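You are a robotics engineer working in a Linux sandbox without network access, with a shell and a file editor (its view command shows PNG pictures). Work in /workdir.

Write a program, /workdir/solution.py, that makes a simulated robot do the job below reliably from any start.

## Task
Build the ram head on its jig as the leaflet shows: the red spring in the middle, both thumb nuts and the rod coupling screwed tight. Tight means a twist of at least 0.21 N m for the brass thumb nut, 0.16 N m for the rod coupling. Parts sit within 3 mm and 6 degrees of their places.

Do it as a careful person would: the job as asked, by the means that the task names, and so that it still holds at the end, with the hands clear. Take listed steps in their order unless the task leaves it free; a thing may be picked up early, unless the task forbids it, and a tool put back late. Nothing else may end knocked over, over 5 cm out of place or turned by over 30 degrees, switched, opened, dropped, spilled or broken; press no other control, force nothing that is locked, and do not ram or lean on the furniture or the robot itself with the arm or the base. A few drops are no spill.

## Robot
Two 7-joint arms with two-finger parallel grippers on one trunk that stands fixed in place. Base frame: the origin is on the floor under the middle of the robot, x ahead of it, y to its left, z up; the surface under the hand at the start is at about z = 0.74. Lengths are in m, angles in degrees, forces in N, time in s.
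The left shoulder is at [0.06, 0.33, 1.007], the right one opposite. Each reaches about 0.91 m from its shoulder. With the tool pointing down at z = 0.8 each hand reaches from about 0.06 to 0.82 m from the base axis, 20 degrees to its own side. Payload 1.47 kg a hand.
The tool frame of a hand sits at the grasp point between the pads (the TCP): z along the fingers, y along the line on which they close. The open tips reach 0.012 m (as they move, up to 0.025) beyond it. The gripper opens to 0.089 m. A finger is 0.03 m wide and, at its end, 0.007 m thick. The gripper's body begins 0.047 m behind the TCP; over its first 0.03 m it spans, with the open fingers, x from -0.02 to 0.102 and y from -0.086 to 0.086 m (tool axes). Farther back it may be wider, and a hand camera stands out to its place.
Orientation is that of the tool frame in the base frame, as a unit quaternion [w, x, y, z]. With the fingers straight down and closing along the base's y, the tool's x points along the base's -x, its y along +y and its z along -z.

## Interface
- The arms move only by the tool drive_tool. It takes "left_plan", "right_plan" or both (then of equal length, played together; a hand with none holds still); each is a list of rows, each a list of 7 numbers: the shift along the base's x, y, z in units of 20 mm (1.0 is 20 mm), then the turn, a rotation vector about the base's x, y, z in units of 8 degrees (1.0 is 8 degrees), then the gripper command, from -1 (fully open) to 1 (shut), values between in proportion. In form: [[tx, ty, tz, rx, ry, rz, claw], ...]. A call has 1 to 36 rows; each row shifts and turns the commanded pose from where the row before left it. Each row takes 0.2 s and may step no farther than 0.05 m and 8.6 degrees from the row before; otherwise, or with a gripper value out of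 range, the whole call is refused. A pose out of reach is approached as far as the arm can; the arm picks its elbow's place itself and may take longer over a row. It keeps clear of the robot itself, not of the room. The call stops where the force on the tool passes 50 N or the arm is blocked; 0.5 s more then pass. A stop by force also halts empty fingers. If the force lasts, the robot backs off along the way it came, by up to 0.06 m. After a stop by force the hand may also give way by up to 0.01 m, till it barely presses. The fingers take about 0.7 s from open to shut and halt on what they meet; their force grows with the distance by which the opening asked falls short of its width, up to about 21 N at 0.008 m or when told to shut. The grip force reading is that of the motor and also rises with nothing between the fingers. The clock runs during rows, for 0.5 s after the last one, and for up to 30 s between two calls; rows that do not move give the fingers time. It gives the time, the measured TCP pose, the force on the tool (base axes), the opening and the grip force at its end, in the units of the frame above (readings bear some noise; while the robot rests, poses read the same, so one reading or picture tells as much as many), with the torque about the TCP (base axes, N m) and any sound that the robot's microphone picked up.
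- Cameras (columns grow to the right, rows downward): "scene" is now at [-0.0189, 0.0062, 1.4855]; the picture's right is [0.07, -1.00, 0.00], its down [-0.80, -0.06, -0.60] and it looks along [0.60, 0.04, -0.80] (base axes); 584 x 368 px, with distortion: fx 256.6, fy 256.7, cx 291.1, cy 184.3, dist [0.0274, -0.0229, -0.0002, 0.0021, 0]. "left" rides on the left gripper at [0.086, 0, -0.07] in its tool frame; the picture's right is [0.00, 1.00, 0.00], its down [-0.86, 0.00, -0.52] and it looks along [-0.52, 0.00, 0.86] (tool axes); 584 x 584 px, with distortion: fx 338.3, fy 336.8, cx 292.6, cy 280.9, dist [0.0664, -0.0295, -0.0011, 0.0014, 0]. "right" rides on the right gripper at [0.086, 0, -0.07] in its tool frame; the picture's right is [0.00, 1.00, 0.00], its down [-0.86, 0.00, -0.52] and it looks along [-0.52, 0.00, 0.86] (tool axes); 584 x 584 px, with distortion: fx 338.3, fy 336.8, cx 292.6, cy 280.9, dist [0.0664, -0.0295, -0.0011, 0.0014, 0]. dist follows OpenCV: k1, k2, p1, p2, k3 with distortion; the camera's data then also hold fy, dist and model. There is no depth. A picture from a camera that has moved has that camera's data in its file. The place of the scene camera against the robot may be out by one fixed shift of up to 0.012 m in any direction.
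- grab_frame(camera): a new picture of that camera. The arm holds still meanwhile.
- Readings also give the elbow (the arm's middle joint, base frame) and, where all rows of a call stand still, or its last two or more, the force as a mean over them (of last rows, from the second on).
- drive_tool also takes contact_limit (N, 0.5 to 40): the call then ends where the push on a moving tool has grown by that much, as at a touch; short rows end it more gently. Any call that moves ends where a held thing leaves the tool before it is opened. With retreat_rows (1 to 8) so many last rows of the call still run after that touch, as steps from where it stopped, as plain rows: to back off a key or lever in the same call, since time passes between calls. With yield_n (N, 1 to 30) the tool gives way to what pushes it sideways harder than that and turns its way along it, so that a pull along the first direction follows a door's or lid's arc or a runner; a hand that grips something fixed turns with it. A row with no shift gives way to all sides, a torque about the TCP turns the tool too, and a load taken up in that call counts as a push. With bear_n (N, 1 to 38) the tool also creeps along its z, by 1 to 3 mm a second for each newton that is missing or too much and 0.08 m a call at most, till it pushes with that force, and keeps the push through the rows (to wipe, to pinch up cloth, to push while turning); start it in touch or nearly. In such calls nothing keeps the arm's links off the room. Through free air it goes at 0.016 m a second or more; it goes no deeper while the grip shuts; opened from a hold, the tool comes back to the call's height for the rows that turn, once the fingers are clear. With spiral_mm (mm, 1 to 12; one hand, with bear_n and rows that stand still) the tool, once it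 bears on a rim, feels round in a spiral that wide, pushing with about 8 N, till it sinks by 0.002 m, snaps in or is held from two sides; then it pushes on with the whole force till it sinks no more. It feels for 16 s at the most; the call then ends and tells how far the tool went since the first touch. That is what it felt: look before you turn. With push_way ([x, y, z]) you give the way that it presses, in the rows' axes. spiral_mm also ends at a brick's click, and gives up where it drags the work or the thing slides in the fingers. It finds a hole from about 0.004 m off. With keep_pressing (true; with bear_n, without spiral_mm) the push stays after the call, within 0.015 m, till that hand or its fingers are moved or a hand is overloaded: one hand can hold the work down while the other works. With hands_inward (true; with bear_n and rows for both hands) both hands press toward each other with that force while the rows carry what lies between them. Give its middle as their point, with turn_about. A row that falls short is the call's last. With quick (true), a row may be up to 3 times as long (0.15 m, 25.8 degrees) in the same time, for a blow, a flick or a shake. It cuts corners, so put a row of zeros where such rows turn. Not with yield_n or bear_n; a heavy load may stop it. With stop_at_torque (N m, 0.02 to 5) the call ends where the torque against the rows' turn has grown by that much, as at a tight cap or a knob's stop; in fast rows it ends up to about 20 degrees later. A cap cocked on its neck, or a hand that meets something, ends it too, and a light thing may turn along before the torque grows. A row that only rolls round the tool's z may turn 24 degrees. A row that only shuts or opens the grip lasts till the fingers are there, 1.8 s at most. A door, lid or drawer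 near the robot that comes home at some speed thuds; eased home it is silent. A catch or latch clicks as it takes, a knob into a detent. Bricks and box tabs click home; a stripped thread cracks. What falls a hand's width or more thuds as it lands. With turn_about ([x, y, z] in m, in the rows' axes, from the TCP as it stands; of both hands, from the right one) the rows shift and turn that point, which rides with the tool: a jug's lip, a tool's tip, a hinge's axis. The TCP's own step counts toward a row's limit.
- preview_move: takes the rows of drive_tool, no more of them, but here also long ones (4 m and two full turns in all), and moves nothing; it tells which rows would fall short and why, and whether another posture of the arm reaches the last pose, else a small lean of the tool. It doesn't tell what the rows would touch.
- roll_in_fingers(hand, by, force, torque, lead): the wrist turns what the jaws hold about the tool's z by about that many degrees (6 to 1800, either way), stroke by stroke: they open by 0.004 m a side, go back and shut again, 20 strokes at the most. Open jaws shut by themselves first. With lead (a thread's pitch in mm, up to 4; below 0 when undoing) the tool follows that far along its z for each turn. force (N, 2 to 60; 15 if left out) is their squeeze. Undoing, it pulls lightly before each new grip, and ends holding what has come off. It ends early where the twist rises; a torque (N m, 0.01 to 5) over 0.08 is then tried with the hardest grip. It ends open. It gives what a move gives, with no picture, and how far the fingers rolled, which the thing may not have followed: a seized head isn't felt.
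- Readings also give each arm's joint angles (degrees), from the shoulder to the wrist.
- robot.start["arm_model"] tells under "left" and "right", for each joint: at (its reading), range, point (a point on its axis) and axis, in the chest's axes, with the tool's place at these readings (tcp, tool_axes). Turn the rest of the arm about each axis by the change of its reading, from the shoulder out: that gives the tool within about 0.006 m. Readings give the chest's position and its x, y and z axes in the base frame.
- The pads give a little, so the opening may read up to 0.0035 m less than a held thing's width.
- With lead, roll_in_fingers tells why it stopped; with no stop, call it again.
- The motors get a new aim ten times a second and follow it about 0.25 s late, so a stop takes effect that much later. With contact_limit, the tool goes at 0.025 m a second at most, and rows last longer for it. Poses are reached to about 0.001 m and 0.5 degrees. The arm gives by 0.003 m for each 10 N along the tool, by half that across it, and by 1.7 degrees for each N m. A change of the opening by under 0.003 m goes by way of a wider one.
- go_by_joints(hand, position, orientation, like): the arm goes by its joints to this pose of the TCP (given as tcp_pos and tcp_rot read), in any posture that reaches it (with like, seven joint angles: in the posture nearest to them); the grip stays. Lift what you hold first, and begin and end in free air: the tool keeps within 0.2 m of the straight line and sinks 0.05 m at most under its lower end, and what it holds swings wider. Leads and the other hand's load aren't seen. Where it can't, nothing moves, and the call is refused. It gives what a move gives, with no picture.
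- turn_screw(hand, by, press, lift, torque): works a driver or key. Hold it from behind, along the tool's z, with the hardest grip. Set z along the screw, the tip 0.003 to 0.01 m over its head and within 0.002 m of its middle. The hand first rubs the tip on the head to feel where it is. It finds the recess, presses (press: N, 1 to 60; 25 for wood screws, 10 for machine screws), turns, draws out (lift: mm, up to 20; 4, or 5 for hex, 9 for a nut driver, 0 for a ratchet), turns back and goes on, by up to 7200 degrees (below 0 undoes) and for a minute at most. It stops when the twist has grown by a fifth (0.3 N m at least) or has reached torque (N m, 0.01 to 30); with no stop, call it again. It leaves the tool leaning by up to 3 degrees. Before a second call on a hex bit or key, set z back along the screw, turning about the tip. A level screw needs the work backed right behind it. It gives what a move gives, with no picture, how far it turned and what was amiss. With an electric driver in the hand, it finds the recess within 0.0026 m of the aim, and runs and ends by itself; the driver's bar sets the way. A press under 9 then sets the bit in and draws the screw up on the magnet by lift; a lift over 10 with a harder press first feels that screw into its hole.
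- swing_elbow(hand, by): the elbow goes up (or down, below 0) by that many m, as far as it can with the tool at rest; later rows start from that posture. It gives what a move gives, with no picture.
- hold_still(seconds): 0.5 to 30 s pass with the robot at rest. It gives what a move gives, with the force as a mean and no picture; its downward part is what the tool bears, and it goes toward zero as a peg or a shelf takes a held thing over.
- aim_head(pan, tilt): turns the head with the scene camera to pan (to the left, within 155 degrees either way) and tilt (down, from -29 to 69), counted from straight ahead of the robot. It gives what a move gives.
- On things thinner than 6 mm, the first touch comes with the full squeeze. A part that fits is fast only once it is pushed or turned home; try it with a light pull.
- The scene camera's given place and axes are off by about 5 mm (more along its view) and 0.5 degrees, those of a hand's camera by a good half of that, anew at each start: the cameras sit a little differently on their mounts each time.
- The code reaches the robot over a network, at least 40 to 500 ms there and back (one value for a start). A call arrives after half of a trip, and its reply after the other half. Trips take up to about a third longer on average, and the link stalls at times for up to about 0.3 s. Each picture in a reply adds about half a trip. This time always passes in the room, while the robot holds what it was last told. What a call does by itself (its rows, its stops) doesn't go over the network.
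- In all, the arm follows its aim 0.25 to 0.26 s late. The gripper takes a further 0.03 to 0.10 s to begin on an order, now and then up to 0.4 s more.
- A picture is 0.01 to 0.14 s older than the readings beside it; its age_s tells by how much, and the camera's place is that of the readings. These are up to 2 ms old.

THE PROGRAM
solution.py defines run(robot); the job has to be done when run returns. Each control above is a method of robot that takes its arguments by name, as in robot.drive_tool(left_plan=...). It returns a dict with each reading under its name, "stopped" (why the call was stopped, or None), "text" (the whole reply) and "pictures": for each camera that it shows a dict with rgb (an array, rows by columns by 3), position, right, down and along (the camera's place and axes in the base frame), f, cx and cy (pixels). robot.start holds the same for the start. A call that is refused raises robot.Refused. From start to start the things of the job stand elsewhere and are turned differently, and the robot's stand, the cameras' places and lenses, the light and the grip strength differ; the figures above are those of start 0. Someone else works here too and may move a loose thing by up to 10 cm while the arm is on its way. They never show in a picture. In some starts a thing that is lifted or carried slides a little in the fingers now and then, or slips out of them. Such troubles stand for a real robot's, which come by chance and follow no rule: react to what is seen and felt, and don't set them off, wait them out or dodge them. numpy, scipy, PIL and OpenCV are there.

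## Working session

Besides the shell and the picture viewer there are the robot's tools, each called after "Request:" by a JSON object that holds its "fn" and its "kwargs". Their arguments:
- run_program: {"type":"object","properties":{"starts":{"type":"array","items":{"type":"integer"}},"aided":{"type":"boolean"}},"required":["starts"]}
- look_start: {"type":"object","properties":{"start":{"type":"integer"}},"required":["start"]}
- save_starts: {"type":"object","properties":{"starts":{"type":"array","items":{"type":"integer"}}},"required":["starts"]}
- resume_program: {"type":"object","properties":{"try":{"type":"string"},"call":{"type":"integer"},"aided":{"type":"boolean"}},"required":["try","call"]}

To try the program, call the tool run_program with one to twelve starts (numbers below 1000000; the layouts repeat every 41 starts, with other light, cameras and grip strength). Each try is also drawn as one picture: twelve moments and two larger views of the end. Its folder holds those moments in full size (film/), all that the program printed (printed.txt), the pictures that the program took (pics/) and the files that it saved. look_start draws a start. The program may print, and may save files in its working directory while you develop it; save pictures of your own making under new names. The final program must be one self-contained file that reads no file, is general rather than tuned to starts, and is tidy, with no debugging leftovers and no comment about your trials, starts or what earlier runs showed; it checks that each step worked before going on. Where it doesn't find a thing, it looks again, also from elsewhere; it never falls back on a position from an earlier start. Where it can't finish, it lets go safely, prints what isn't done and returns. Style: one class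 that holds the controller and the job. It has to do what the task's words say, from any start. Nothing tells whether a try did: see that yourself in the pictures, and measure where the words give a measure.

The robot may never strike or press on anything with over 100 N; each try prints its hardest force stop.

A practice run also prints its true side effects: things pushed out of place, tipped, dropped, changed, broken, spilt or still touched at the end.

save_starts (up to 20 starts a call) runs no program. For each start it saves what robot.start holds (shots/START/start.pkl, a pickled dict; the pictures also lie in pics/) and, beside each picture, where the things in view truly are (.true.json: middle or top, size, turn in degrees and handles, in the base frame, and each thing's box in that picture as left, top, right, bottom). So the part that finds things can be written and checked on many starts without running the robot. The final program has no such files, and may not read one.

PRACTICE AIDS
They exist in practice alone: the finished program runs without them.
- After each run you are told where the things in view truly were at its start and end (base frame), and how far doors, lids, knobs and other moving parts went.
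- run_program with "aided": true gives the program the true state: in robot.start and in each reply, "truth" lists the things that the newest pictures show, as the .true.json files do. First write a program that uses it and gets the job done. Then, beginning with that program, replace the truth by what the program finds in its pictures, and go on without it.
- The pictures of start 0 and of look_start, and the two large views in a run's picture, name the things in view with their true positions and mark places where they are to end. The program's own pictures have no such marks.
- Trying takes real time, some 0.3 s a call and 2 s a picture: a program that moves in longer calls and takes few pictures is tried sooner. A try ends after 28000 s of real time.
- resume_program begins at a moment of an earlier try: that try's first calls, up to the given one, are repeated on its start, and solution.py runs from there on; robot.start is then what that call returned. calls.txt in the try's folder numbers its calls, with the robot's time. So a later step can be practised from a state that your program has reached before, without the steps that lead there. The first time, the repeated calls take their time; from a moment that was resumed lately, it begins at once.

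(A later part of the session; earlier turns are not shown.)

```bash
cd /workdir/dev; cat p1_motion.py p3_plan.py
```

```text
class RamHeadBuilder:
    """The robot's controller and its job. A step that goes wrong raises RuntimeError.

    Parts and seats are records with a kind and a pose; a pose's origin is the part's foot.
    A hold is a part's pose in the tool's axes.
    """

    def __init__(self, robot):
        self.robot, self.readings = robot, robot.start
        self.camera_in_tool = {
            hand: inv(self.tool(hand)) @ self.camera_pose(robot.start["pictures"][hand]) for hand in SIDE}
        self.mount_error = {hand: np.eye(4) for hand in SIDE}
        self.opening = dict.fromkeys(SIDE, FULL_GAP)
        self.mat = {}
        self.jig, self.bench = None, BENCH_Z
        self.relief = np.full(self.grid(MM, 0.0).shape[:2], BENCH_Z, np.float32)
        self.on_mat = np.ones(self.relief.shape, bool)
        self.loose, self.seats, self.failed, self.ghosts = [], [], [], []
        self.load = None
        self.hand = None
        self.scans = 0

    @property
    def fitted(self):
        return [seat for seat in self.seats if seat.filled]

    # ------------------------------------------------------------------ moving

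    def tool(self, hand):
        w, x, y, z = self.readings[f"{hand}_tcp_rot"]
        return frame(self.readings[f"{hand}_tcp_pos"], Rotation.from_quat([x, y, z, w]).as_matrix())

    def gap(self, hand):
        return self.readings[f"{hand}_finger_gap"]

    def joints(self, hand):
        return np.array(self.readings[f"{hand}_joint angles"])

    def stance(self, hand, pose=None):
        """A tool pose, by default the present one, as x, y, z, yaw, tilt and roll.

        The yaw is counted so that going straight between stances keeps the wrist in its range.
        """
        forearm, bend, roll = self.joints(hand)[4:]
        wrist = roll + forearm * max(np.cos(np.radians(bend)), 0.0) if pose is None else 0.0
        pose = self.tool(hand) if pose is None else pose
        angles = Rotation.from_matrix(pose[:3, :3] @ DOWN).as_euler("ZYX", degrees=True)
        near = bearing(hand, pose[:3, 3]) + SIDE[hand] * (wrist + 180)
        angles[0] += 360 * round((near - angles[0]) / 360)
        return np.r_[pose[:3, 3], angles]

    @staticmethod
    def waypoints(stances, stride):
        """Tool poses along straight lines through stances, each within a row of the last."""
        way = [stances[0]]
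        for goal in stances[1:]:
            change = goal - way[-1]
            count = int(np.ceil(max(norm(change[:3]) / stride, norm(change[3:]) / 7.8, 1)))
            way += list(np.linspace(way[-1], goal, count + 1)[1:])
        return np.array([stance_pose(stance) for stance in way])

    def command(self, control, **arguments):
        """Use a control of the robot; returns why it stopped early, if it did."""
        self.readings = getattr(self.robot, control)(**arguments)
        gap = self.gap(self.load.hand) if self.load else FULL_GAP
        if gap < 4 * MM and self.load:
            self.load = None
            raise RuntimeError("the part slipped out of the fingers")
        if self.load and gap < 0.8 * self.load.gap:
            self.load.gap = gap
            self.load.hold = inv(self.tool(self.load.hand)) @ raised(self.held_pose(), -12 * MM)
            raise RuntimeError("the part slid down to a thinner section")
        return self.readings["stopped"]

    def play(self, hand, steps, **options):
        """Drive a hand by steps, each a shift in m and a rotation vector in degrees."""
        claw = float(np.clip(1 - 2 * self.opening[hand] / FULL_GAP, -1, 1))
        rows = [[*np.round(step / np.repeat([0.02, 8.0], 3), 4).tolist(), claw] for step in steps]
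        for first in range(0, len(rows), 36):
            stopped = self.command("drive_tool", **{f"{hand}_plan": rows[first:first + 36]}, **options)
            if stopped:
                return stopped
        return None

    def drive(self, hand, stances, stride, **options):
        poses = self.waypoints([self.stance(hand), *stances], stride)
        turns = Rotation.from_matrix(poses[1:, :3, :3] @ np.swapaxes(poses[:-1, :3, :3], 1, 2))
        return self.play(hand, np.c_[np.diff(poses[:, :3, 3], axis=0), turns.as_rotvec(degrees=True)],
                         **options)

    def move(self, hand, *stances, stride=40 * MM):
        """Move through free air, and make sure that the hand has arrived."""
        for _ in range(2):
            stopped = self.drive(hand, stances, stride)
            if stopped:
                raise RuntimeError(f"the {hand} arm was stopped: {stopped}")
            miss, stances = self.stance(hand) - stances[-1], stances[-1:]
            if norm(miss[:3]) < 8 * MM and norm(miss[3:]) < 3:
                return
        raise RuntimeError(f"the {hand} arm fell short of its goal")

    def feel(self, hand, goal, limit):
        """Go slowly to a pose nearby; true if a push of `limit` N ended the move."""
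        here, there = self.stance(hand), self.stance(hand, goal)
        there[3] += 360 * round((here[3] - there[3]) / 360)
        return self.drive(hand, [there], 20 * MM, contact_limit=limit) is not None

    def rise(self, hand, height):
        """Go up to a height, unless the hand is there already: straight, where the reach allows."""
        start = self.stance(hand)
        if start[2] < height - 3 * MM:
            lifts = np.linspace(0, height - start[2], int((height - start[2]) / (20 * MM)) + 2)[1:]
            way = [within_reach(hand, start + slide(lift * UP), 0.0) for lift in lifts]
            self.move(hand, *way, stride=22 * MM)

    def set_fingers(self, hand, opening):
        self.opening[hand] = opening
        self.play(hand, np.zeros((1, 6)))

    def travel(self, hand, goal, opening=None):
        """Take a hand to a pose: straight up, across over all that is on the way, and down."""
        start, goal = self.stance(hand), self.stance(hand, goal)
        body = gripper_points(round(max(self.gap(hand), opening or 0.0) / MM))
        if self.load and self.load.hand == hand:
            body = np.r_[body, carry(self.load.hold, part_points(self.load.kind))]
        tallest = self.bench + SHAPES["punch"].height + 4 * MM
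        ground = np.maximum(cv2.dilate(self.terrain(), disc(12)), tallest)
        middle = (start + goal) / 2
        inward = np.r_[unit(SHOULDER[hand][:2] - middle[:2]), np.zeros(4)]
        ways = []
        for pull in (0.0, 0.05, 0.12, 0.2):
            way = np.array([start, middle + pull * inward, goal])
            poses = self.waypoints(way, 20 * MM)
            cruise = (poses[:, 2, 3] - self.headroom(poses, body, [ground])[0]).max() + 8 * MM
            way[:, 2] = np.maximum(way[:, 2], cruise)
            overreach = max(0.0, -arm_reach(hand, self.waypoints(way, 20 * MM))[0].min())
            ways.append((cruise + 0.3 * pull + 20 * overreach, way))
        way = min(ways, key=lambda option: option[0])[1]
        self.rise(hand, way[0, 2])
        self.opening[hand] = self.opening[hand] if opening is None else opening
        self.move(hand, *[within_reach(hand, stance, 0.0) for stance in way[1:]])
        if way[2, 2] > goal[2] + 3 * MM and self.drive(hand, [goal], 20 * MM, contact_limit=8):
            raise RuntimeError(f"the {hand} hand met something on its way down")

    def park(self, hand):
        """Take a hand out of the way, and there bring its elbow back up if it has wandered."""
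        side = SIDE[hand]
        self.travel(hand, frame([0.33, 0.45 * side, 1.05], attitude(90 * side, 0)))
        if abs(self.joints(hand)[0] - PARKED_JOINTS[0]) > 35:
            with suppress(self.robot.Refused):
                self.command("go_by_joints", hand=hand, position=self.readings[f"{hand}_tcp_pos"],
                             orientation=self.readings[f"{hand}_tcp_rot"], like=PARKED_JOINTS)

    def engage(self, hand):
        """Make a hand the working one; the other gets out of its way."""
        if self.hand != hand:
            self.park(next(other for other in SIDE if other != hand))
            self.hand = hand
        if abs(self.joints(hand)[0]) > SHOULDER_WOUND:
            self.park(hand)


    # ------------------------------------------------------------------ the map of the bench

    def cells(self, points):
        """Indices into the millimetre maps for points in the base frame."""
        index = ((points[..., :2] - np.float32([AREA[0], AREA[2]])) / MM + 0.5).astype(np.int32)
        return tuple(np.clip(index[..., i], 0, size - 1) for i, size in enumerate(self.relief.shape))

    def stamp(self, heights, solids):
        """Raise a height map to the tops of some convex solids, each given by points."""
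        for points in solids:
            rows, columns = self.cells(points)
            patch = heights[rows.min():rows.max() + 1, columns.min():columns.max() + 1]
            hull = cv2.convexHull(np.c_[columns - columns.min(), rows - rows.min()])
            inside = cv2.fillConvexPoly(np.zeros(patch.shape, np.uint8), hull, 1) > 0
            patch[inside] = np.maximum(patch[inside], points[:, 2].max())
        return heights

    def solids(self, without=None):
        """The jig and the known parts as convex solids, each with the points of its top last."""
        if self.jig is None:
            return []
        foot = [(a * FOOT_HALF, b * FOOT_HALF, z) for z in (0.0, FOOT_TOP) for a in (1, -1) for b in (1, -1)]
        fixed = [Record(kind="guide", pose=self.jig), *studs(self.jig)]
        parts = [part for part in self.loose + self.fitted if part is not without]
        return [carry(self.jig, foot), *cylinders(fixed + parts)]

    def terrain(self, without=None):
        """The height of everything on the bench."""
        return self.stamp(self.relief.copy(), self.solids(without))

    def map_bench(self, views):
        """Map the mat and the heights of the other things that cover it: rack, leaflet and crockery."""
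        def mat_shown(height):
            shown, seen = self.colour_votes(views, self.grid(2 * MM, self.bench + height), "mat")
            return cv2.resize(shown / (seen + 0.5), self.relief.shape[::-1])

        covered = (mat_shown(0.0) < 0.2) & (self.stamp(np.zeros_like(self.relief), self.solids()) == 0)
        covered = cv2.morphologyEx(covered.view(np.uint8), cv2.MORPH_OPEN, np.ones((41, 41))) > 0
        points = self.grid(MM, 0.0)[..., :2]
        x, y = np.moveaxis(points - self.jig[:2, 3], -1, 0)
        behind = covered & (x > FOOT_HALF + 25 * MM)
        leaflet = behind & (abs(y) < LEAFLET_HALF)
        slope = np.minimum(LEAFLET_SLOPE * (np.cumsum(leaflet, axis=0) + 10) * MM, LEAFLET_TOP)
        high = covered & (cv2.erode(mat_shown(RACK_TOP), disc(2)) < 0.05)
        heights = np.select([leaflet, behind, high, covered], [slope, CROCKERY_TOP, RACK_TOP, FLANGE_TOP])
        self.relief = (self.bench + heights).astype(np.float32)
        beyond = ~ndimage.binary_fill_holes(~covered) & ~behind
        self.on_mat = (cv2.dilate(beyond.view(np.uint8), np.ones((61, 61)))
                       | cv2.dilate(behind.view(np.uint8), np.ones((25, 25)))) == 0
        self.on_mat &= np.min([norm(points - SHOULDER[hand][:2], axis=2) for hand in SIDE], 0) < REACH

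    def headroom(self, tools, body, terrains):
        """For each terrain and tool pose: how far above it the lowest of some points stays."""
        points = carry_each(tools, body)
        cells = self.cells(points)
        return [(points[..., 2] - terrain[cells]).min(1) for terrain in terrains]

    def free_spots(self, kind, terrain):
        """Roomy places on the mat, near the middle between the arms, to set a part down."""
        free = (terrain < self.bench + MM) & self.on_mat
        room = cv2.distanceTransform(free.view(np.uint8), cv2.DIST_L2, 5)[::10, ::10] * MM
        room -= SHAPES[kind].radius
        points = self.grid(MM, 0.0)[::10, ::10, :2]
        merit = np.where(room > 30 * MM, np.minimum(room, 0.09), -np.inf)
        merit -= 0.25 * norm(points - HANDOVER, axis=2)
        spots = []
        while len(spots) < 5 and merit.max() > -np.inf:
            spots.append(points.reshape(-1, 2)[merit.argmax()])
            merit[norm(points - spots[-1], axis=2) < 0.08] = -np.inf
        return spots

    # ------------------------------------------------------------------ planning

    def surroundings(self, without=None):
        """The terrain, widened by the clearances that the gripper needs and that it likes."""
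        terrain = self.terrain(without)
        return [cv2.dilate(terrain, disc(width)) for width in (1, 2, 4, 7)]

    def rate(self, hand, tools, lift, opening, terrains):
        """The cost of working at each of some tool poses and `lift` above them; inf if it can't."""
        spares, strains = zip(*(arm_reach(hand, raised(tools, height)) for height in (0.0, lift)))
        spare = np.min(spares, 0) / MM
        cost = np.where(spare > 3, np.max(strains, 0) + 0.1 * np.maximum(18 - spare, 0), np.inf)
        able = cost < np.inf
        if able.any():
            rooms = self.headroom(tools[able], gripper_points(round(opening / MM)), terrains)
            for room, penalty in zip(rooms, (np.inf, 4.0, 1.3, 0.7)):
                cost[able] += np.where(room < 1.9 * MM, penalty, 0.0)
        failures = sum(((tools[:, :3, :3] * failed[:3, :3]).sum((1, 2)) > 2.8)
                       & (norm(tools[:, :3, 3] - failed[:3, 3], axis=1) < 20 * MM) for failed in self.failed)
        return cost + 6.0 * abs(tools[:, 2, 1]) + 3.0 * (1 - 0.5 ** failures)

    def rate_placing(self, hand, target, grip, terrains):
        """Tool poses that put a held part on a target, turned any way, and their costs."""
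        tools = target.ends @ inv(grip.hold)
        return tools, self.rate(hand, tools, target.lift, grip.width + target.play, terrains)

    def plan(self, pose, target, terrains, bound=WORST_COST):
        """The cheapest way to take a part from a pose to a target, if it costs under a bound."""
        best = None
        hands = [hand for hand in SIDE
                 if max(apart(p[:3, 3], SHOULDER[hand]) for p in (pose, target.ends[0])) < REACH]
        poses = pose[None] if lies(pose) else pose @ TURNS
        ways = grips(target.kind, round(lean(pose)), round(lean(target.ends[0])))
        for grip, hand in itertools.product(ways, hands):
            if grip.cost >= bound:
                break
            picks = poses @ inv(grip.hold)
            costs = grip.cost + self.rate(hand, picks, HOVER, grip.width + grip.play, terrains)
            if costs.min() >= bound:
                continue
            puts, put_costs = self.rate_placing(hand, target, grip, terrains)
            here, there = (wrist_turn(hand, tools) for tools in (picks, puts))
            now = wrist_turn(hand, self.tool(hand)[None]) if hand == self.hand else 0.0
            costs += 0.5 * (hand != self.hand) + 0.003 * abs(here - now)
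            costs = costs[:, None] + put_costs + 0.002 * abs(here[:, None] - there)
            if target.keyed:
                costs[np.subtract.outer(*map(np.arange, costs.shape)) % (len(puts) // 2) > 0] = np.inf
            if costs.min() < bound:
                i, j = np.unravel_index(costs.argmin(), costs.shape)
                bound = costs.min()
                best = Record(hand=hand, pick=picks[i], put=puts[j], grip=grip, target=target, cost=bound)
        return best

    def plan_screwing(self, seat):
        """The best hand, tool pose and grip for screwing the part on a seat."""
        terrains, ways = self.surroundings(seat), []
        for hand, grip in itertools.product(SIDE, screwing_grips(seat.kind)):
            tools, costs = self.rate_placing(hand, changed(seat, play=grip.play), grip, terrains)
            costs += grip.cost + 0.5 * (hand != self.hand) + 0.01 * abs(wrist_turn(hand, tools))
            ways.append((costs.min(), hand, tools[costs.argmin()], grip))
        cost, *way = min(ways, key=lambda option: option[0])
        if cost > WORST_COST:
            raise RuntimeError(f"no grip was found for screwing the {seat.kind}")
        return way

    def stopover(self, kind, spot, slant=0.0):
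        """A target on the bench, where a part is let go at a slant."""
        ends = frame([*spot, self.bench]) @ TURNS @ resting(kind, 0.0, 0.0, 0.0, slant)
        return Record(kind=kind, ends=ends, lift=HOVER, play=PICK_PLAY, keyed=False, on_jig=False)

    def detour(self, part, seat, terrains, bound):
        """The first move of a way by a stop on the bench, where another hand or grip takes over."""
        best = None
        for spot in self.free_spots(part.kind, terrains[0]):
            stop = self.stopover(part.kind, spot)
            onward = self.plan(stop.ends[0], seat, terrains, bound - STOP_COST)
            first = onward and self.plan(part.pose, stop, terrains, bound - STOP_COST - onward.cost)
            if first:
                best, bound = first, first.cost + onward.cost + STOP_COST - 0.3
        return best

    def tip_up(self, kind, pose, spots, terrains):
        """A move that stands a part on its foot, or lays one that is upside down on its side."""
        slant = SHAPES[kind].rock if lies(pose) else 0 if stands(pose) else 105
        best = None
        for spot in spots:
            bound = best.cost - 0.3 if best else TIP_COST
            best = self.plan(pose, self.stopover(kind, spot, slant), terrains, bound) or best
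        return best

    def set_right(self, part, terrains):
        """The next move for a part that has fallen over: tip it up, or first take it into the open."""
        form, spots = SHAPES[part.kind], self.free_spots(part.kind, terrains[0])
        poses = [part.pose]
        if len(form.body) == 1 and lies(part.pose):
            poses.append(turned_over(part.kind, part.pose))
        moves = [(self.tip_up(part.kind, pose, spots, terrains), pose) for pose in poses]
        move, part.pose = min(moves, key=lambda option: option[0].cost if option[0] else np.inf)
        if move or not spots or stands(part.pose):
            return move
        stop = self.stopover(part.kind, spots[0], form.fallen[0] if lies(part.pose) else 180)
        stop.ends = np.array([end for end in stop.ends if self.tip_up(part.kind, end, spots[:1], terrains)])
        return self.plan(part.pose, stop, terrains) if len(stop.ends) else None

    def make_room(self, parts):
        """A standing neighbour of some parts that can't be taken, and a move that takes it away."""
        def nearness(other):
            return min(apart(other.pose[:3, 3], part.pose[:3, 3]) for part in parts if part is not other)

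        others = [other for other in self.loose
                  if stands(other.pose) and all(other is not part for part in parts)]
        for other in sorted(others, key=nearness):
            if nearness(other) < SHAPES[other.kind].radius + 0.08:
                terrains = self.surroundings(other)
                for spot in self.free_spots(other.kind, self.terrain())[:2]:
                    move = self.plan(other.pose, self.stopover(other.kind, spot), terrains)
                    if move:
                        return other, move
        raise RuntimeError(f"no way was found to bring a {parts[0].kind} to its seat")

    def choose(self, seat):
        """The loose part to take next for a seat, and the move to make with it."""
        astray = [part for part in self.loose if apart(part.pose[:3, 3], self.jig[:3, 3]) < FOOT_HALF]
        parts = astray or sorted((part for part in self.loose if part.kind == seat.kind),
                                 key=lambda part: apart(part.pose[:3, 3], seat.pose[:3, 3]))
        if not parts:
            raise RuntimeError(f"no loose {seat.kind} was found")
        standing = [part for part in parts if stands(part.pose) and not astray]
        best, bound = None, WORST_COST
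        for part in standing:
            move = self.plan(part.pose, seat, self.surroundings(part), bound)
            if move:
                best, bound = (part, move), move.cost
        for part in standing if bound > STOP_COST + 1.5 else ():
            move = self.detour(part, seat, self.surroundings(part), bound)
            if move:
                return part, move
        if best:
            return best
        for part in parts:
            move = (astray or not stands(part.pose)) and self.set_right(part, self.surroundings(part))
            if move:
                return part, move
        return self.make_room(parts)
```

```bash
cd /workdir/dev; sed -n 1,270p p2_vision.py
```

```text
    # ------------------------------------------------------------------ pictures

    @staticmethod
    def camera_pose(picture):
        left, _, right = np.linalg.svd(np.array([picture[k] for k in ("right", "down", "along")]).T)
        return frame(picture["position"], left @ right)

    def look(self, hand):
        self.command("hold_still", seconds=0.5)
        return self.make_view(hand, self.robot.grab_frame(camera=hand)["pictures"][hand], self.gap(hand))

    def make_view(self, hand, picture, gap):
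        """Prepare a hand camera's picture: its edges, and where it is not blocked."""
        view = Record(hand=hand, given=self.camera_pose(picture), gap=gap, masks={},
                      focal=np.array([picture["f"], picture.get("fy", picture["f"])]),
                      centre=np.array([picture["cx"], picture["cy"]]),
                      dist=np.array(picture.get("dist", np.zeros(5)), float),
                      rgb=np.array(picture["rgb"], np.uint8))
        view.tool = view.given @ inv(self.camera_in_tool[hand])
        view.tensor, view.edges = self.edge_field(view.rgb)
        self.mount(view)
        return view

    def mount(self, view, solids=()):
        """Place a view by its camera's calibration, and note how far down each pixel's sight is clear.

        The gripper and known solids block it; a broad solid leaves clear what may lie on it.
        """
        def broad(points):
            return np.ptp(points[:, 0]) > 0.1

        def silhouette(points):
            return cv2.convexHull(self.project(view, points, clip=False).astype(np.int32))

        view.pose = view.given @ self.mount_error[view.hand]
        clear = np.ones(view.rgb.shape[:2], np.float32)
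        fingers = [carry(view.tool, list(itertools.product(*box.T))) for box in finger_boxes(view.gap)]
        for points in sorted(solids, key=lambda solid: solid[:, 2].max() + 2 * MM * broad(solid)):
            depth = view.pose[2, 3] - points[:, 2].max() + MM if broad(points) else 0.0
            cv2.fillConvexPoly(clear, silhouette(points), depth)
            cv2.polylines(clear, [silhouette(points), silhouette(points[len(points) // 2:])], True, 0)
        for points in fingers:
            cv2.fillConvexPoly(clear, silhouette(points), 0)
        clear[int(0.925 * len(clear)):] = 0
        view.clear = cv2.erode(clear, np.ones((5, 5)), borderValue=0)

    def show(self, view, image, points):
        """What an image of a view shows at some points in the base frame, and which are in sight."""
        pixels = self.project(view, points)
        return self.sample(image, pixels), self.sample(view.clear, pixels) > view.pose[2, 3] - points[..., 2]

    def in_sight(self, view, points):
        return self.show(view, view.clear, points)[1]

    @staticmethod
    def project(view, points, pose=None, clip=True):
        """Pixels of points in the base frame; points far outside the view go to (-1, -1)."""
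        pose = (view.pose if pose is None else pose).astype(points.dtype)
        local = (points - pose[:3, 3]) @ pose[:3, :3]
        depth = np.maximum(local[..., 2], 5 * MM)
        x, y = local[..., 0] / depth, local[..., 1] / depth
        wide = x * x + y * y
        r2 = np.minimum(wide, 2.0)
        k1, k2, p1, p2, k3 = view.dist.tolist()
        radial = 1 + r2 * (k1 + r2 * (k2 + r2 * k3))
        pixels = np.stack([x * radial + 2 * p1 * x * y + p2 * (r2 + 2 * x * x),
                           y * radial + p1 * (r2 + 2 * y * y) + 2 * p2 * x * y], -1)
        pixels *= view.focal
        pixels += view.centre
        if clip:
            pixels[wide >= 2.0] = -1.0
        return pixels

    @staticmethod
    def sample(image, pixels):
        """Image values at any array of pixel positions; zero outside."""
        flat = pixels.reshape(-1, 2)
        padded = np.zeros((len(flat) // 256 + 1, 256, 2), np.float32)
        padded.reshape(-1, 2)[:len(flat)] = flat
        values = cv2.remap(image, padded, None, cv2.INTER_LINEAR)
        values = values.reshape((-1,) + image.shape[2:])[:len(flat)]
        return values.reshape(pixels.shape[:-1] + image.shape[2:])

    @staticmethod
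    def edge_field(rgb):
        """The colour gradient's tensor, and its direction (doubled angle) scaled to 1 on edges."""
        smooth = cv2.GaussianBlur(rgb.astype(np.float32), (0, 0), 0.8)
        gx, gy = (cv2.Scharr(smooth, cv2.CV_32F, *d, scale=1 / 32) for d in ((1, 0), (0, 1)))
        xx, yy, xy, brightness = (cv2.transform(image, np.full((1, 3), 1 / 3))
                                  for image in (gx * gx, gy * gy, gx * gy, smooth))
        peak = cv2.dilate(xx + yy, np.ones((3, 3))) + (1.3 + 0.012 * brightness) ** 2
        return cv2.merge([xx, yy, xy]), cv2.merge([(xx - yy) / peak, 2 * xy / peak])

    @staticmethod
    def tones(view):
        """A picture as logarithms: of red over green, of green, and of blue over green."""
        logs = np.log(cv2.GaussianBlur(view.rgb.astype(np.float32), (0, 0), 1.0) + 6.0)
        return logs - logs[..., 1:2] * np.float32([1, 0, 1])

    def learn_mat(self, views):
        """Take the commonest hue that each camera sees on the bench as the mat's."""
        for hand in SIDE:
            tones = np.concatenate([self.tones(v)[v.clear > 0][::7] for v in views if v.hand == hand])
            counts, *bins = np.histogram2d(*tones[:, ::2].T, bins=100, range=[(-1.25, 1.25)] * 2)
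            best = np.unravel_index(ndimage.gaussian_filter(counts, 1.5).argmax(), counts.shape)
            hue = [b[i] + 0.0125 for b, i in zip(bins, best)]
            self.mat[hand] = np.median(tones[norm(tones[:, ::2] - hue, axis=1) < 0.06], axis=0)

    def colour_mask(self, view, colour):
        """Where a view shows a colour, judged against the mat so that a colour cast drops out."""
        if not view.masks:
            red, light, blue = np.moveaxis(self.tones(view) - self.mat[view.hand], -1, 0)
            glare, bronze = view.rgb[..., :2].min(2) > 235, (red - blue > 0.27) & (blue < 0.05)
            view.masks = {
                "mat": (abs(red) < 0.11) & (abs(blue) < 0.1) & (light > -1.1),
                "yellow": (red > 0.14) & (blue < -0.12) & (red < 0.62 - 0.4 * blue) | glare & (blue < -0.03),
                "red": (red > 0.62 - 0.4 * blue) & (red > 0.65),
                "grey": (red > 0.09) & (red < 0.62) & (blue < 0.45) & ~bronze | glare}
        return view.masks[colour].view(np.uint8)

    def colour_votes(self, views, points, colour):
        """For each point: how many views show a colour there, and how many see it at all."""
        shown, seen = np.zeros((2,) + points.shape[:-1], np.float32)
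        for view in views:
            mask, visible = self.show(view, self.colour_mask(view, colour), points)
            shown += mask * visible
            seen += visible
        return shown, seen

    def nearest_views(self, views, point, count):
        """The views that show a point, those that show it largest first."""
        showing = [v for v in views if self.in_sight(v, point[None])[0]]
        return sorted(showing, key=lambda v: norm(v.pose[:3, 3] - point))[:count]

    # ------------------------------------------------------------------ fitting shapes

    @staticmethod
    def hidden(form, points, eye):
        """Which points a shape hides from an eye, all in the shape's axes."""
        ray = eye - points
        rise = np.where(abs(ray[:, 2]) < 1e-9, 1e-9, ray[:, 2])
        nearest = -(points[:, :2] * ray[:, :2]).sum(1) / ((ray[:, :2] ** 2).sum(1) + 1e-12)
        covered = np.zeros(len(points), bool)
        for radius, bottom, top in form.body:
            ends = (np.array([[min(bottom + 0.2 * MM, top - 0.2 * MM)], [top - 0.2 * MM]])
                    - points[:, 2]) / rise
            start, end = np.maximum(ends.min(0), 0.0), np.minimum(ends.max(0), 1.0)
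            closest = points[:, :2] + np.clip(nearest, start, end)[:, None] * ray[:, :2]
            covered |= (start < end) & (np.hypot(*closest.T) < radius - 0.2 * MM)
        return covered

    def outline(self, kind, pose, view, floor=0.0, coloured=False, every=1):
        """The edges that a shape shows above a floor: points in its axes, image normals, weights.

        If its colour is to count, also points just inside its silhouette and as many outside it.
        """
        form = SHAPES[kind]
        eye = carry(inv(pose), view.pose[:3, 3])
        circles = [(0.0, 0.0, r, z, 1.0 if (z == form.face[2] if eye[2] > 0 else z == bottom) else 0.4)
                   for r, bottom, top in form.body for z in (bottom, top)]
        circles += [(x, y, r, form.face[2] if eye[2] > 0 else 0.0, 1.0) for x, y, r in form.holes]
        pieces = [circle_points(*circle) for circle in circles]
        off_axis = np.hypot(*eye[:2])
        for (r, bottom, top), side in itertools.product(form.body, (1, -1)):
            angle = np.arctan2(eye[1], eye[0]) + side * np.arccos(min(r / off_axis, 1.0))
            flank = [r * np.cos(angle), r * np.sin(angle), 0, 0, 0, 1, 0.7 * off_axis / norm(eye)]
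            pieces.append(flank + np.arange(bottom + MM, top - 0.5 * MM, 2 * MM)[:, None] * np.eye(7)[2])
        table = np.concatenate(pieces)
        shows = ~self.hidden(form, table[:, :3], eye) & (carry(pose, table[:, :3])[:, 2] > floor)
        table = table[shows][::every]
        points, tangents, weights = table[:, :3], table[:, 3:6], table[:, 6]
        ahead, here = self.project(view, carry(pose, [points + 0.1 * MM * tangents, points]))
        line = Record(points=points, normals=unit((ahead - here)[:, ::-1] * [1, -1] + 1e-12),
                      weights=weights / (weights.sum() + 1e-9), colour=coloured and form.colour)
        if coloured:
            aside = 3.2 * MM * unit(np.cross(tangents[::2], points[::2] - eye))
            pairs = np.array([points[::2] + aside, points[::2] - aside])
            inside = self.hidden(form, 2 * pairs.reshape(-1, 3) - eye, eye).reshape(2, -1)
            line.patches = np.r_[pairs[inside & ~inside[::-1]], pairs[~inside & inside[::-1]]]
        return line

    def share_in_sight(self, kind, pose, view, floor=0.0):
        line = self.outline(kind, pose, view, floor)
        return self.in_sight(view, carry(pose, line.points)) @ line.weights

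    def agreement(self, view, line, poses):
        """How well an outline lies on the picture's edges at each of some poses; about 1 is best.

        Steel flanks mirror the mat and show hardly any edge, so a loose part's colour counts too.
        """
        nx, ny = line.normals.T
        edges, visible = self.show(view, view.edges, carry_each(poses, line.points))
        along = edges[..., 0] * (nx * nx - ny * ny) + edges[..., 1] * (2 * nx * ny)
        score = (along * visible) @ line.weights / np.maximum(visible @ line.weights, 0.5)
        if line.colour:
            shown = self.show(view, self.colour_mask(view, line.colour), carry_each(poses, line.patches))
            mask, visible = (np.array(np.split(values, 2, axis=1)) for values in shown)
            inside, outside = (mask * visible).sum(2) / np.maximum(visible.sum(2), 0.5 * visible.shape[2])
            score += 0.4 * (inside - outside)
        return score

    def edge_points(self, view, line, pose, reach):
        """The picture's nearest edge along each normal of an outline, with a weight for it."""
        pixels = self.project(view, carry(pose, line.points))
        offsets = np.linspace(-reach, reach, int(8 * reach) + 1)
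        tensor = self.sample(view.tensor, pixels[:, None] + line.normals[:, None] * offsets[:, None])
        nx, ny = line.normals.T[..., None]
        energy = tensor[..., 0] * nx * nx + tensor[..., 1] * ny * ny + 2 * tensor[..., 2] * nx * ny
        strength = ndimage.gaussian_filter1d(np.sqrt(np.maximum(energy, 0.0)), 2.0, axis=1)
        peaks = (strength[:, 1:-1] >= strength[:, :-2]) & (strength[:, 1:-1] > strength[:, 2:])
        merit = peaks * strength[:, 1:-1] * np.exp(-0.5 * (offsets[1:-1] / (0.6 * reach)) ** 2)
        best = merit.argmax(1) + 1
        before, top, after = (strength[np.arange(len(best)), best + i] for i in (-1, 0, 1))
        fraction = np.clip(0.5 * (after - before) / np.maximum(2 * top - before - after, 1e-6), -1, 1)
        offset = offsets[best] + fraction * (offsets[1] - offsets[0])
        weight = line.weights * self.in_sight(view, carry(pose, line.points))
        weight *= (top / (top + 3.0)) ** 2 * (merit.max(1) > 0) / (weight.sum() + 1e-9)
        return pixels + line.normals * offset[:, None], weight

    def fit(self, kind, pose, views, freedoms, floor=0.0, coloured=False):
        """Lay a shape on the edges in some views; returns its pose and the agreement.

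        Each freedom is (twist, range, step): the range is searched in such steps, and it
        also tells how far the given pose is trusted. Turns are about the grip band.
        """
        middle = SHAPES[kind].middle
        pivot = carry(pose, middle)
        basis = np.array([twist for twist, _, _ in freedoms])
        ranges = np.array([span for _, span, _ in freedoms])
        views = [v for v in views if self.share_in_sight(kind, pose, v, floor) > 0.4]
        if not views:
            return pose, 0.0

        def lines_at(amounts):
            moved = nudge(pose, amounts @ basis, pivot)
            return [self.outline(kind, moved, v, floor, coloured) for v in views]

        def scores(amounts, lines):
            twists = amounts @ basis
            poses = np.tile(np.eye(4), (len(twists), 1, 1))
            rotations = turn(twists[:, 3:])
            poses[:, :3, :3] = rotations @ pose[:3, :3]
            poses[:, :3, 3] = pivot + twists[:, :3] + rotations @ (pose[:3, 3] - pivot)
            return np.mean([self.agreement(v, line, poses) for v, line in zip(views, lines)], 0)

        grid = np.array(list(itertools.product(*[
            np.arange(-int(span / step), int(span / step) + 1) * step for _, span, step in freedoms])))
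        merit = scores(grid, lines_at(0 * ranges)) - 0.02 * norm(grid / ranges, axis=1)
        spread = np.r_[ranges / 2, SIZE_DOUBT]
        state = np.r_[grid[merit.argmax()], 0.0] / spread

        def placed(trial):
            """The shape's pose, with its size changed by the last of the amounts."""
            *amounts, swell = trial * spread
            sizing = frame(-swell * middle, (1 + swell) * np.eye(3))
            return nudge(pose, amounts @ basis, pivot) @ sizing

        for reach in (3.0, 2.0, 1.5):
            lines = lines_at((state * spread)[:-1])
            found = [self.edge_points(v, line, placed(state), reach) for v, line in zip(views, lines)]
            misfit, *moved = (np.concatenate([
                ((self.project(v, carry(placed(trial), line.points)) - pixels) * line.normals).sum(1)
                for v, line, (pixels, _) in zip(views, lines, found)])
                for trial in [state, *(state + 0.01 * np.eye(len(state)))])
            slopes, step = (moved - misfit) / 0.01, 0 * state
            trust = EDGE_TRUST * np.concatenate([weight for _, weight in found])
            for _ in range(6):
                pull = slopes * trust / (1 + ((misfit + step @ slopes) / 0.6) ** 2)
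                step = -np.linalg.solve(pull @ slopes.T + np.eye(len(state)), pull @ misfit + state)
            state = state + step
```

```bash
cd /workdir/dev; sed -n 270,520p p2_vision.py; cat rl.py; cat build.sh sm.sh
```

```text
            state = state + step
        amounts = (state * spread)[:-1]
        score = np.mean([self.agreement(v, line, placed(state)[None])[0]
                         for v, line in zip(views, lines_at(amounts))])
        if score < merit.max() - 0.03:
            amounts, score = grid[merit.argmax()], merit.max()
        return nudge(pose, amounts @ basis, pivot), float(score)

    @staticmethod
    def level_freedoms(span, step=MM):
        return [(slide(AHEAD), span, step), (slide(LEFT), span, step)]

    def fit_resting(self, kind, pose, views, span):
        """Fit a part that rests on something, at the height that it has."""
        freedoms = self.level_freedoms(span)
        if kind == "back plate" or lies(pose):
            freedoms.append((swivel(UP), 0.2 if lies(pose) else 0.12, 0.04))
        return self.fit(kind, pose, views, freedoms, coloured=True)

    def colour_share(self, kind, pose, views):
        """The share of a shape's face (its side, if it lies) that shows the shape's colour."""
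        form = SHAPES[kind]
        if lies(pose):
            points = np.linspace(2 * MM, form.face[2] - 2 * MM, 16)[:, None] * UP
        else:
            angle = np.linspace(0, 2 * np.pi, 16, endpoint=False)
            points = np.c_[0.77 * form.face[0] * np.c_[np.cos(angle), np.sin(angle)],
                           np.full(16, form.face[2 if lean(pose) < 45 else 1])]
        shown, seen = self.colour_votes(views, carry(pose, points), form.colour)
        return shown.sum() / max(seen.sum(), 1.0)

    # ------------------------------------------------------------------ the jig and the cameras

    @staticmethod
    def grid(step, z):
        x, y = np.meshgrid(np.arange(*AREA[:2], step), np.arange(*AREA[2:], step), indexing="ij")
        return np.dstack([x, y, np.full_like(x, z)]).astype(np.float32)

    def ring_map(self, views, z, radii, step):
        """How well the views show level rings with these radii round each point at height z."""
        points = self.grid(step, z)
        total, count = np.zeros((2,) + points.shape[:2], np.float32)
        half = int(max(radii) / step) + 2
        dx, dy = np.mgrid[-half:half + 1, -half:half + 1].astype(np.float32) * step
        ring = sum(np.maximum(1 - abs(np.hypot(dx, dy) - r) / step, 0) for r in radii)
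        ring, twice = ring / ring.sum(), 2 * np.arctan2(dx, dy)
        for view in views:
            near = [np.flatnonzero(abs(axis - eye) < 1.1 * (view.pose[2, 3] - z)) for axis, eye
                    in ((points[:, 0, 0], view.pose[0, 3]), (points[0, :, 1], view.pose[1, 3]))]
            window = np.s_[near[0][0]:near[0][-1] + 1, near[1][0]:near[1][-1] + 1]
            rgb, visible = self.show(view, view.rgb, points[window])
            edges, free = self.edge_field(rgb)[1], visible.astype(np.float32)
            along, across, seen = (
                cv2.filter2D(image * free, -1, kernel, borderType=cv2.BORDER_CONSTANT) for image, kernel
                in ((edges[..., 0], ring * np.cos(twice)), (edges[..., 1], ring * np.sin(twice)), (1, ring)))
            total[window] += (along + across) * (seen > 0.6)
            count[window] += seen * (seen > 0.6)
        return points, total / (count + 0.1)

    def find_jig(self, views):
        """The rough pose of the jig, from the view that shows its seven holes best."""
        best, pose, step = 0.35, None, 2 * MM
        for view in views:
            points, rings = self.ring_map([view], BENCH_Z + GUIDE_TOP, [HOLE_RADIUS], step)
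            rings = cv2.dilate(rings, disc(1))
            for yaw in np.arange(-30, 30, 4):
                shifts = np.rint(np.array(HOLES) @ spin(yaw)[:2, :2].T / step).astype(int)
                score = np.mean([np.roll(rings, -shift, (0, 1)) for shift in shifts], 0)
                if score.max() > best:
                    best = score.max()
                    pose = frame([*points.reshape(-1, 3)[score.argmax(), :2], BENCH_Z]) @ spin(yaw)
        return pose

    def sight(self, kind, pose, view):
        """The pixel at which a view shows the middle of a shape's face, if it shows it well."""
        if self.share_in_sight(kind, pose, view) < 0.9:
            return None
        pose, score = self.fit(kind, pose, [view], self.level_freedoms(3 * MM))
        return self.project(view, carry(pose, [SHAPES[kind].face[2] * UP]))[0] if score > 0.4 else None

    def calibrate(self, views, parts=()):
        """Solve for the jig's pose and both cameras' mounting errors.

        The jig's holes have known places on it; standing parts tie the views together.
        """
        sights = []
        for view in views:
            guide, score = self.fit("guide", self.jig, [view], self.level_freedoms(14 * MM)
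                                    + [(swivel(UP), 0.06, 0.03)])
            marks = [("hole", guide @ frame([x, y, 0.0]) if score > 0.3 else None) for x, y in HOLES]
            marks += [(part.kind, part.pose) for part in parts]
            seen = {i: self.sight(kind, pose, view) for i, (kind, pose) in enumerate(marks)
                    if pose is not None and norm(pose[:3, 3] - view.pose[:3, 3]) < 0.45}
            seen = {i: pixel for i, pixel in seen.items() if pixel is not None}
            if seen:
                sights.append((view, list(seen), np.array(list(seen.values()))))
        if any(sum(view.hand == hand and min(marks) < len(HOLES) for view, marks, _ in sights) < 3
               for hand in SIDE):
            raise RuntimeError("the jig is seen too badly to calibrate the cameras")
        first = frame([*self.jig[:2, 3], BENCH_Z], self.jig[:3, :3])
        holes = np.c_[HOLES, np.full(len(HOLES), SHAPES["hole"].height)]
        faces = np.array([[*part.pose[:2, 3], BENCH_Z + SHAPES[part.kind].face[2]] for part in parts])
        spread = np.r_[0.05, 0.05, 0.3 * MM, 0.2, ([4 * MM] * 3 + [0.006] * 3) * 2,
                       [0.05, 0.05, 0.3 * MM] * len(parts)]

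        def unpack(trial):
            v = trial * spread
            errors = {hand: frame(e[:3], turn(e[3:])) for hand, e in zip(SIDE, v[4:16].reshape(2, 6))}
            jig = nudge(first, np.r_[v[:3], v[3] * UP], first[:3, 3])
            return jig, errors, np.r_[carry(jig, holes), faces.reshape(-1, 3) + v[16:].reshape(-1, 3)]

        def misfit(trial):
            _, errors, points = unpack(trial)
            return np.concatenate([0.4 * trial] + [
                (self.project(view, points[marks], view.given @ errors[view.hand]) - pixels).ravel()
                for view, marks, pixels in sights])

        solved = least_squares(misfit, np.zeros(len(spread)), loss="soft_l1", f_scale=0.6, max_nfev=40)
        self.jig, self.mount_error, _ = unpack(solved.x)
        for view in views:
            self.mount(view)

        def studs_seen(jig):
            return sum(self.agreement(v, self.outline("stud", stud.pose, v), stud.pose[None])[0]
                       for stud in studs(jig) for v in views)

        self.jig = max((self.jig @ spin(angle) for angle in (0, 60, -60)), key=studs_seen)
        self.bench = self.jig[2, 3]

    # ------------------------------------------------------------------ finding the parts

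    def plate_turn(self, pose, views):
        """The back plate's pose, turned so that its two holes lie where the views show them."""
        def score(candidate):
            return sum(self.agreement(v, self.outline("back plate", candidate, v), candidate[None])[0]
                       for v in views)

        return max((pose @ spin(angle) for angle in np.arange(0, 180, 1.5)), key=score)

    def settle(self, kind, pose, views, may_lean):
        """A candidate part fitted to some views; it may prove to be propped up on something.

        Its score lets each view be out by a millimetre or so.
        """
        pose, score = self.fit_resting(kind, pose, views, 3 * MM)
        freedoms = self.level_freedoms(3 * MM, 1.5 * MM) + [(slide(UP), 6 * MM, 2 * MM)]
        freedoms += [(swivel(axis), 0.2, 0.1) for axis in pose[:3, :2].T if may_lean]
        propped, better = self.fit(kind, pose, views, freedoms, coloured=True)
        before, after = (carry(option, part_points(kind))[:, 2] for option in (pose, propped))
        if len(views) > 1 and better > score + 0.05 and abs(after - before).max() > 2.5 * MM:
            pose = raised(propped, max(self.bench - after.min(), 0.0))
        if kind == "back plate":
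            pose = self.fit_resting(kind, self.plate_turn(pose, views[:3]), views, 3 * MM)[0]
        shifts = itertools.product(np.arange(-2, 3) * 0.7 * MM, repeat=2)
        shifted = np.array([frame([x, y, 0.0]) @ pose for x, y in shifts])
        score = np.mean([self.agreement(v, self.outline(kind, pose, v, coloured=True), shifted).max()
                         for v in views])
        return Record(kind=kind, pose=pose, score=score * (self.colour_share(kind, pose, views) > 0.5))

    def find_standing(self, kind, views):
        """Candidates for parts of a kind that stand on the bench, by the rings on their tops."""
        form = SHAPES[kind]
        radius, _, top = form.face
        radii = [radius] + [r for _, y, r in form.holes if y == 0]
        points, score = self.ring_map(views, self.bench + top + MM, radii, max(1.25 * MM, radius / 30))
        peaks = np.argwhere((score > 0.2) & (score == cv2.dilate(score, disc(4))))
        found = []
        for i, j in sorted(peaks, key=lambda p: -score[tuple(p)])[:50]:
            point = points[i, j]
            pose, near = frame([*point[:2], self.bench]), self.nearest_views(views, point, 4)
            if (apart(point, self.jig[:3, 3]) < GUIDE_RADIUS or not self.on_mat[self.cells(point)]
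                    or self.colour_share(kind, pose, near) < 0.55):
                continue
            found.append(self.settle(kind, pose, near, False))
            if len(found) >= self.missing(kind) + 4:
                break
        return [part for part in found if form.colour == "grey" or part.score > SURE_IN_COLOUR]

    def find_anyhow(self, kind, place, radius, views):
        """Candidates for a part near a place: in any attitude, resting on whatever is there."""
        form, terrain = SHAPES[kind], self.terrain()
        points = self.grid(2 * MM, 0.0)
        points[..., 2] = terrain[::2, ::2] + form.grip[1:].mean().clip(max=10 * MM)
        shown, seen = self.colour_votes(views, points, form.colour)
        likely = cv2.dilate(cv2.erode((shown > 0.4 * seen).view(np.uint8), disc(1)), disc(7)) > 0
        spots = points[likely & (norm(points[..., :2] - place[:2], axis=2) < radius)]
        tiles = np.rint((spots[:, :2] - place[:2]) / 0.07) @ [1, 100]
        blurred = [changed(v, edges=1.6 * cv2.GaussianBlur(v.edges, (0, 0), 1.4)) for v in views]
        found = []
        for tile, pose in itertools.product((spots[tiles == i] for i in np.unique(tiles)), attitudes(kind)):
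            rims = carry(pose, part_points(kind)[::2])
            rims = rims[rims[:, 2] < form.width] + tile[:, None] * [1, 1, 0]
            poses = np.tile(pose, (len(tile), 1, 1))
            poses[:, :3, 3] += np.c_[tile[:, :2], (terrain[self.cells(rims)] - rims[..., 2]).max(1)]
            typical = frame(poses[:, :3, 3].mean(0), pose[:3, :3])
            scores = np.mean([self.agreement(v, self.outline(kind, typical, v, coloured=True, every=4), poses)
                              for v in blurred], 0)
            usual = round(lean(pose)) in np.round([0, *form.fallen])
            found.append((scores.max() + 0.04 * usual, poses[scores.argmax()]))
        distinct = []
        for _, pose in sorted(found, key=lambda f: -f[0]):
            ends = carry(pose, [0 * UP, form.height * UP])
            if len(distinct) < 10 and all(abs(ends - other).max() > 6 * MM for other, _ in distinct):
                distinct.append((ends, pose))
        return [self.settle(kind, pose, views, True) for _, pose in distinct]

    def odd_patches(self, views):
        """Places on the mat where something unknown lies, as points and radii."""
        points = self.grid(2 * MM, self.bench + 9 * MM)
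        shown, seen = self.colour_votes(views, points, "mat")
        odd = (shown < 0.45 * seen) & (self.on_mat & (self.terrain() < self.bench + MM))[::2, ::2]
        odd = cv2.morphologyEx(odd.view(np.uint8), cv2.MORPH_OPEN, disc(2))
        labels, count = ndimage.label(cv2.dilate(odd, disc(3)))
        patches = sorted((points[(labels == i + 1) & (odd > 0)] for i in range(count)), key=len, reverse=True)
        places = [(patch.mean(0), 18 * MM + 1.2 * MM * np.sqrt(len(patch))) for patch in patches[:6]]
        return sorted(places, key=lambda place: apart(place[0], self.jig[:3, 3]))

    def ledges(self):
        """The things on which a lost part may lie, as points and radii: jig, back plate and rack."""
        top = max([self.bench + GUIDE_TOP] + [seat.pose[2, 3] for seat in self.fitted])
        places = [(np.r_[self.jig[:2, 3], top + 10 * MM], 0.12)]
        places += [(part.pose[:3, 3], 0.1) for part in self.loose if part.kind == "back plate"]
        rack = self.grid(MM, self.bench + 9 * MM)[self.on_mat & (self.relief > self.bench + MM)]
        return places + [(np.median(rack, 0), 0.13)] * (len(rack) > 0)

    def missing(self, kind):
        return SHAPES[kind].count - sum(part.kind == kind for part in self.loose + self.fitted)

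    def accept(self, candidates, least):
        """Add the best candidates to the loose parts, as many as are missing and as have room.

        A candidate counts for less where a part was once looked for in vain.
        """
        def merit(part):
            misses = sum(norm(centre(part) - ghost) < 12 * MM for ghost in self.ghosts)
            return part.score * (0.75 + 0.25 * 0.5 ** misses)

        for part in sorted(candidates, key=merit, reverse=True):
            if merit(part) > least and self.missing(part.kind) > 0:
                core = carry(part.pose, np.outer([0.25, 0.5, 0.75], SHAPES[part.kind].height * UP))
                taken = self.stamp(np.zeros_like(self.relief), cylinders(self.loose))
                if (taken[self.cells(core)] < core[:, 2]).all():
                    self.loose.append(part)

    def set_aside(self, views, without=None):
        """Mask what is known out of some views, so that it is not taken for something else."""
        solids = self.solids(without)
        for view in views:
            self.mount(view, solids)
        return views
"""load a dbg run"""
import sys, glob, json, pickle, re, time
sys.path.insert(0,'/workdir/dev')
import subprocess
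src=''.join(open('/workdir/dev/%s.py'%p).read() for p in ('p0_head','p1_motion','p2_vision','p3_plan','p4_job'))
exec(compile(src,'/workdir/dev/clean.py','exec'))
from util import montage
np.set_printoptions(suppress=True, precision=4, linewidth=250)
def pickles(path):
    out=[]
    with open(path,'rb') as f:
        while True:
            try: out.append(pickle.load(f))
            except EOFError: return out
class Run:
    def __init__(s,name):
        s.d='/workdir/runs/%s/'%name
        s.log=open(s.d+'log.txt').read().splitlines()
        looks=[l.split() for l in s.log if ' look ' in l[:22]]
        pics=[p for p in sorted(glob.glob(s.d+'pics/*.png'),key=lambda p:int(p.split('/')[-1].split('_')[0])) if not p.split('/')[-1].startswith('000_')]
        s.looks={int(l[0]):(l[3],float(l[5]),p) for l,p in zip(looks,pics)}
        s.states=pickles(s.d+'states.pkl'); 
        try: s.notes=pickles(s.d+'notes.pkl')
        except FileNotFoundError: s.notes=[]
    def builder(s,n):
        st=[x for k,x in s.states if k<=n]
        st=st[-1] if st else s.states[0][1]
        b=RamHeadBuilder.__new__(RamHeadBuilder); b.ghosts=[]; b.__dict__.update(pickle.loads(pickle.dumps(st)))
        maps=sorted(glob.glob(s.d+'map_*.npz')); m=[p for p in maps if int(p[-8:-4])<=n] or maps[:1]
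        z=np.load(m[-1]); b.relief,b.on_mat=z['relief'],z['on_mat']
        return b
    def view(s,b,n):
        hand,gap,p=s.looks[n]
        pic=json.load(open(p[:-4]+'.json')); pic['rgb']=cv2.imread(p)[:,:,::-1]
        v=b.make_view(hand,pic,gap); v.n=n
        return v
def overlay(t,v,kind,pose,half=45,k=4,draw=True,floor=0.0,at=None):
    c=t.project(v,carry(pose if at is None else at,[SHAPES[kind].height*0.7*UP]))[0]
    M=np.float32([[k,0,-k*(c[0]-half)],[0,k,-k*(c[1]-half)]])
    im=cv2.warpAffine(v.rgb,M,(int(2*half*k),int(2*half*k)),flags=cv2.INTER_CUBIC)
    if draw:
        for p in t.project(v,carry(pose,t.outline(kind,pose,v,floor).points)): cv2.circle(im,tuple(np.rint(M@[*p,1]).astype(int)),1,(255,0,255),-1)
    return im
#!/bin/bash
cd /workdir/dev
cat p0_head.py p1_motion.py p2_vision.py p3_plan.py p4_job.py > /workdir/dev/clean.py
if [ "$1" = dbg ]; then cat clean.py dbg.py > ../solution.py; else cp clean.py ../solution.py; fi
python3 -m py_compile ../solution.py && wc -l ../solution.py; rm -rf ../__pycache__
#!/bin/bash
# sm.sh run from to : summary lines
awk -v a=${2:-0} -v b=${3:-99999} '$1>=a && $1<=b' /workdir/runs/$1/log.txt | grep -E "${4:-MOVE|HOVER|HOLD|INSERT|PRINT|END|PARTS|ODD|TWIST|NONE}" | sed -e 's/views \[.*//' -e 's/TRUE //g' -e 's/yellow spring/ys/g' -e 's/red spring/rs/g' -e 's/ram //g' -e 's/  */ /g' | cut -c1-190
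```

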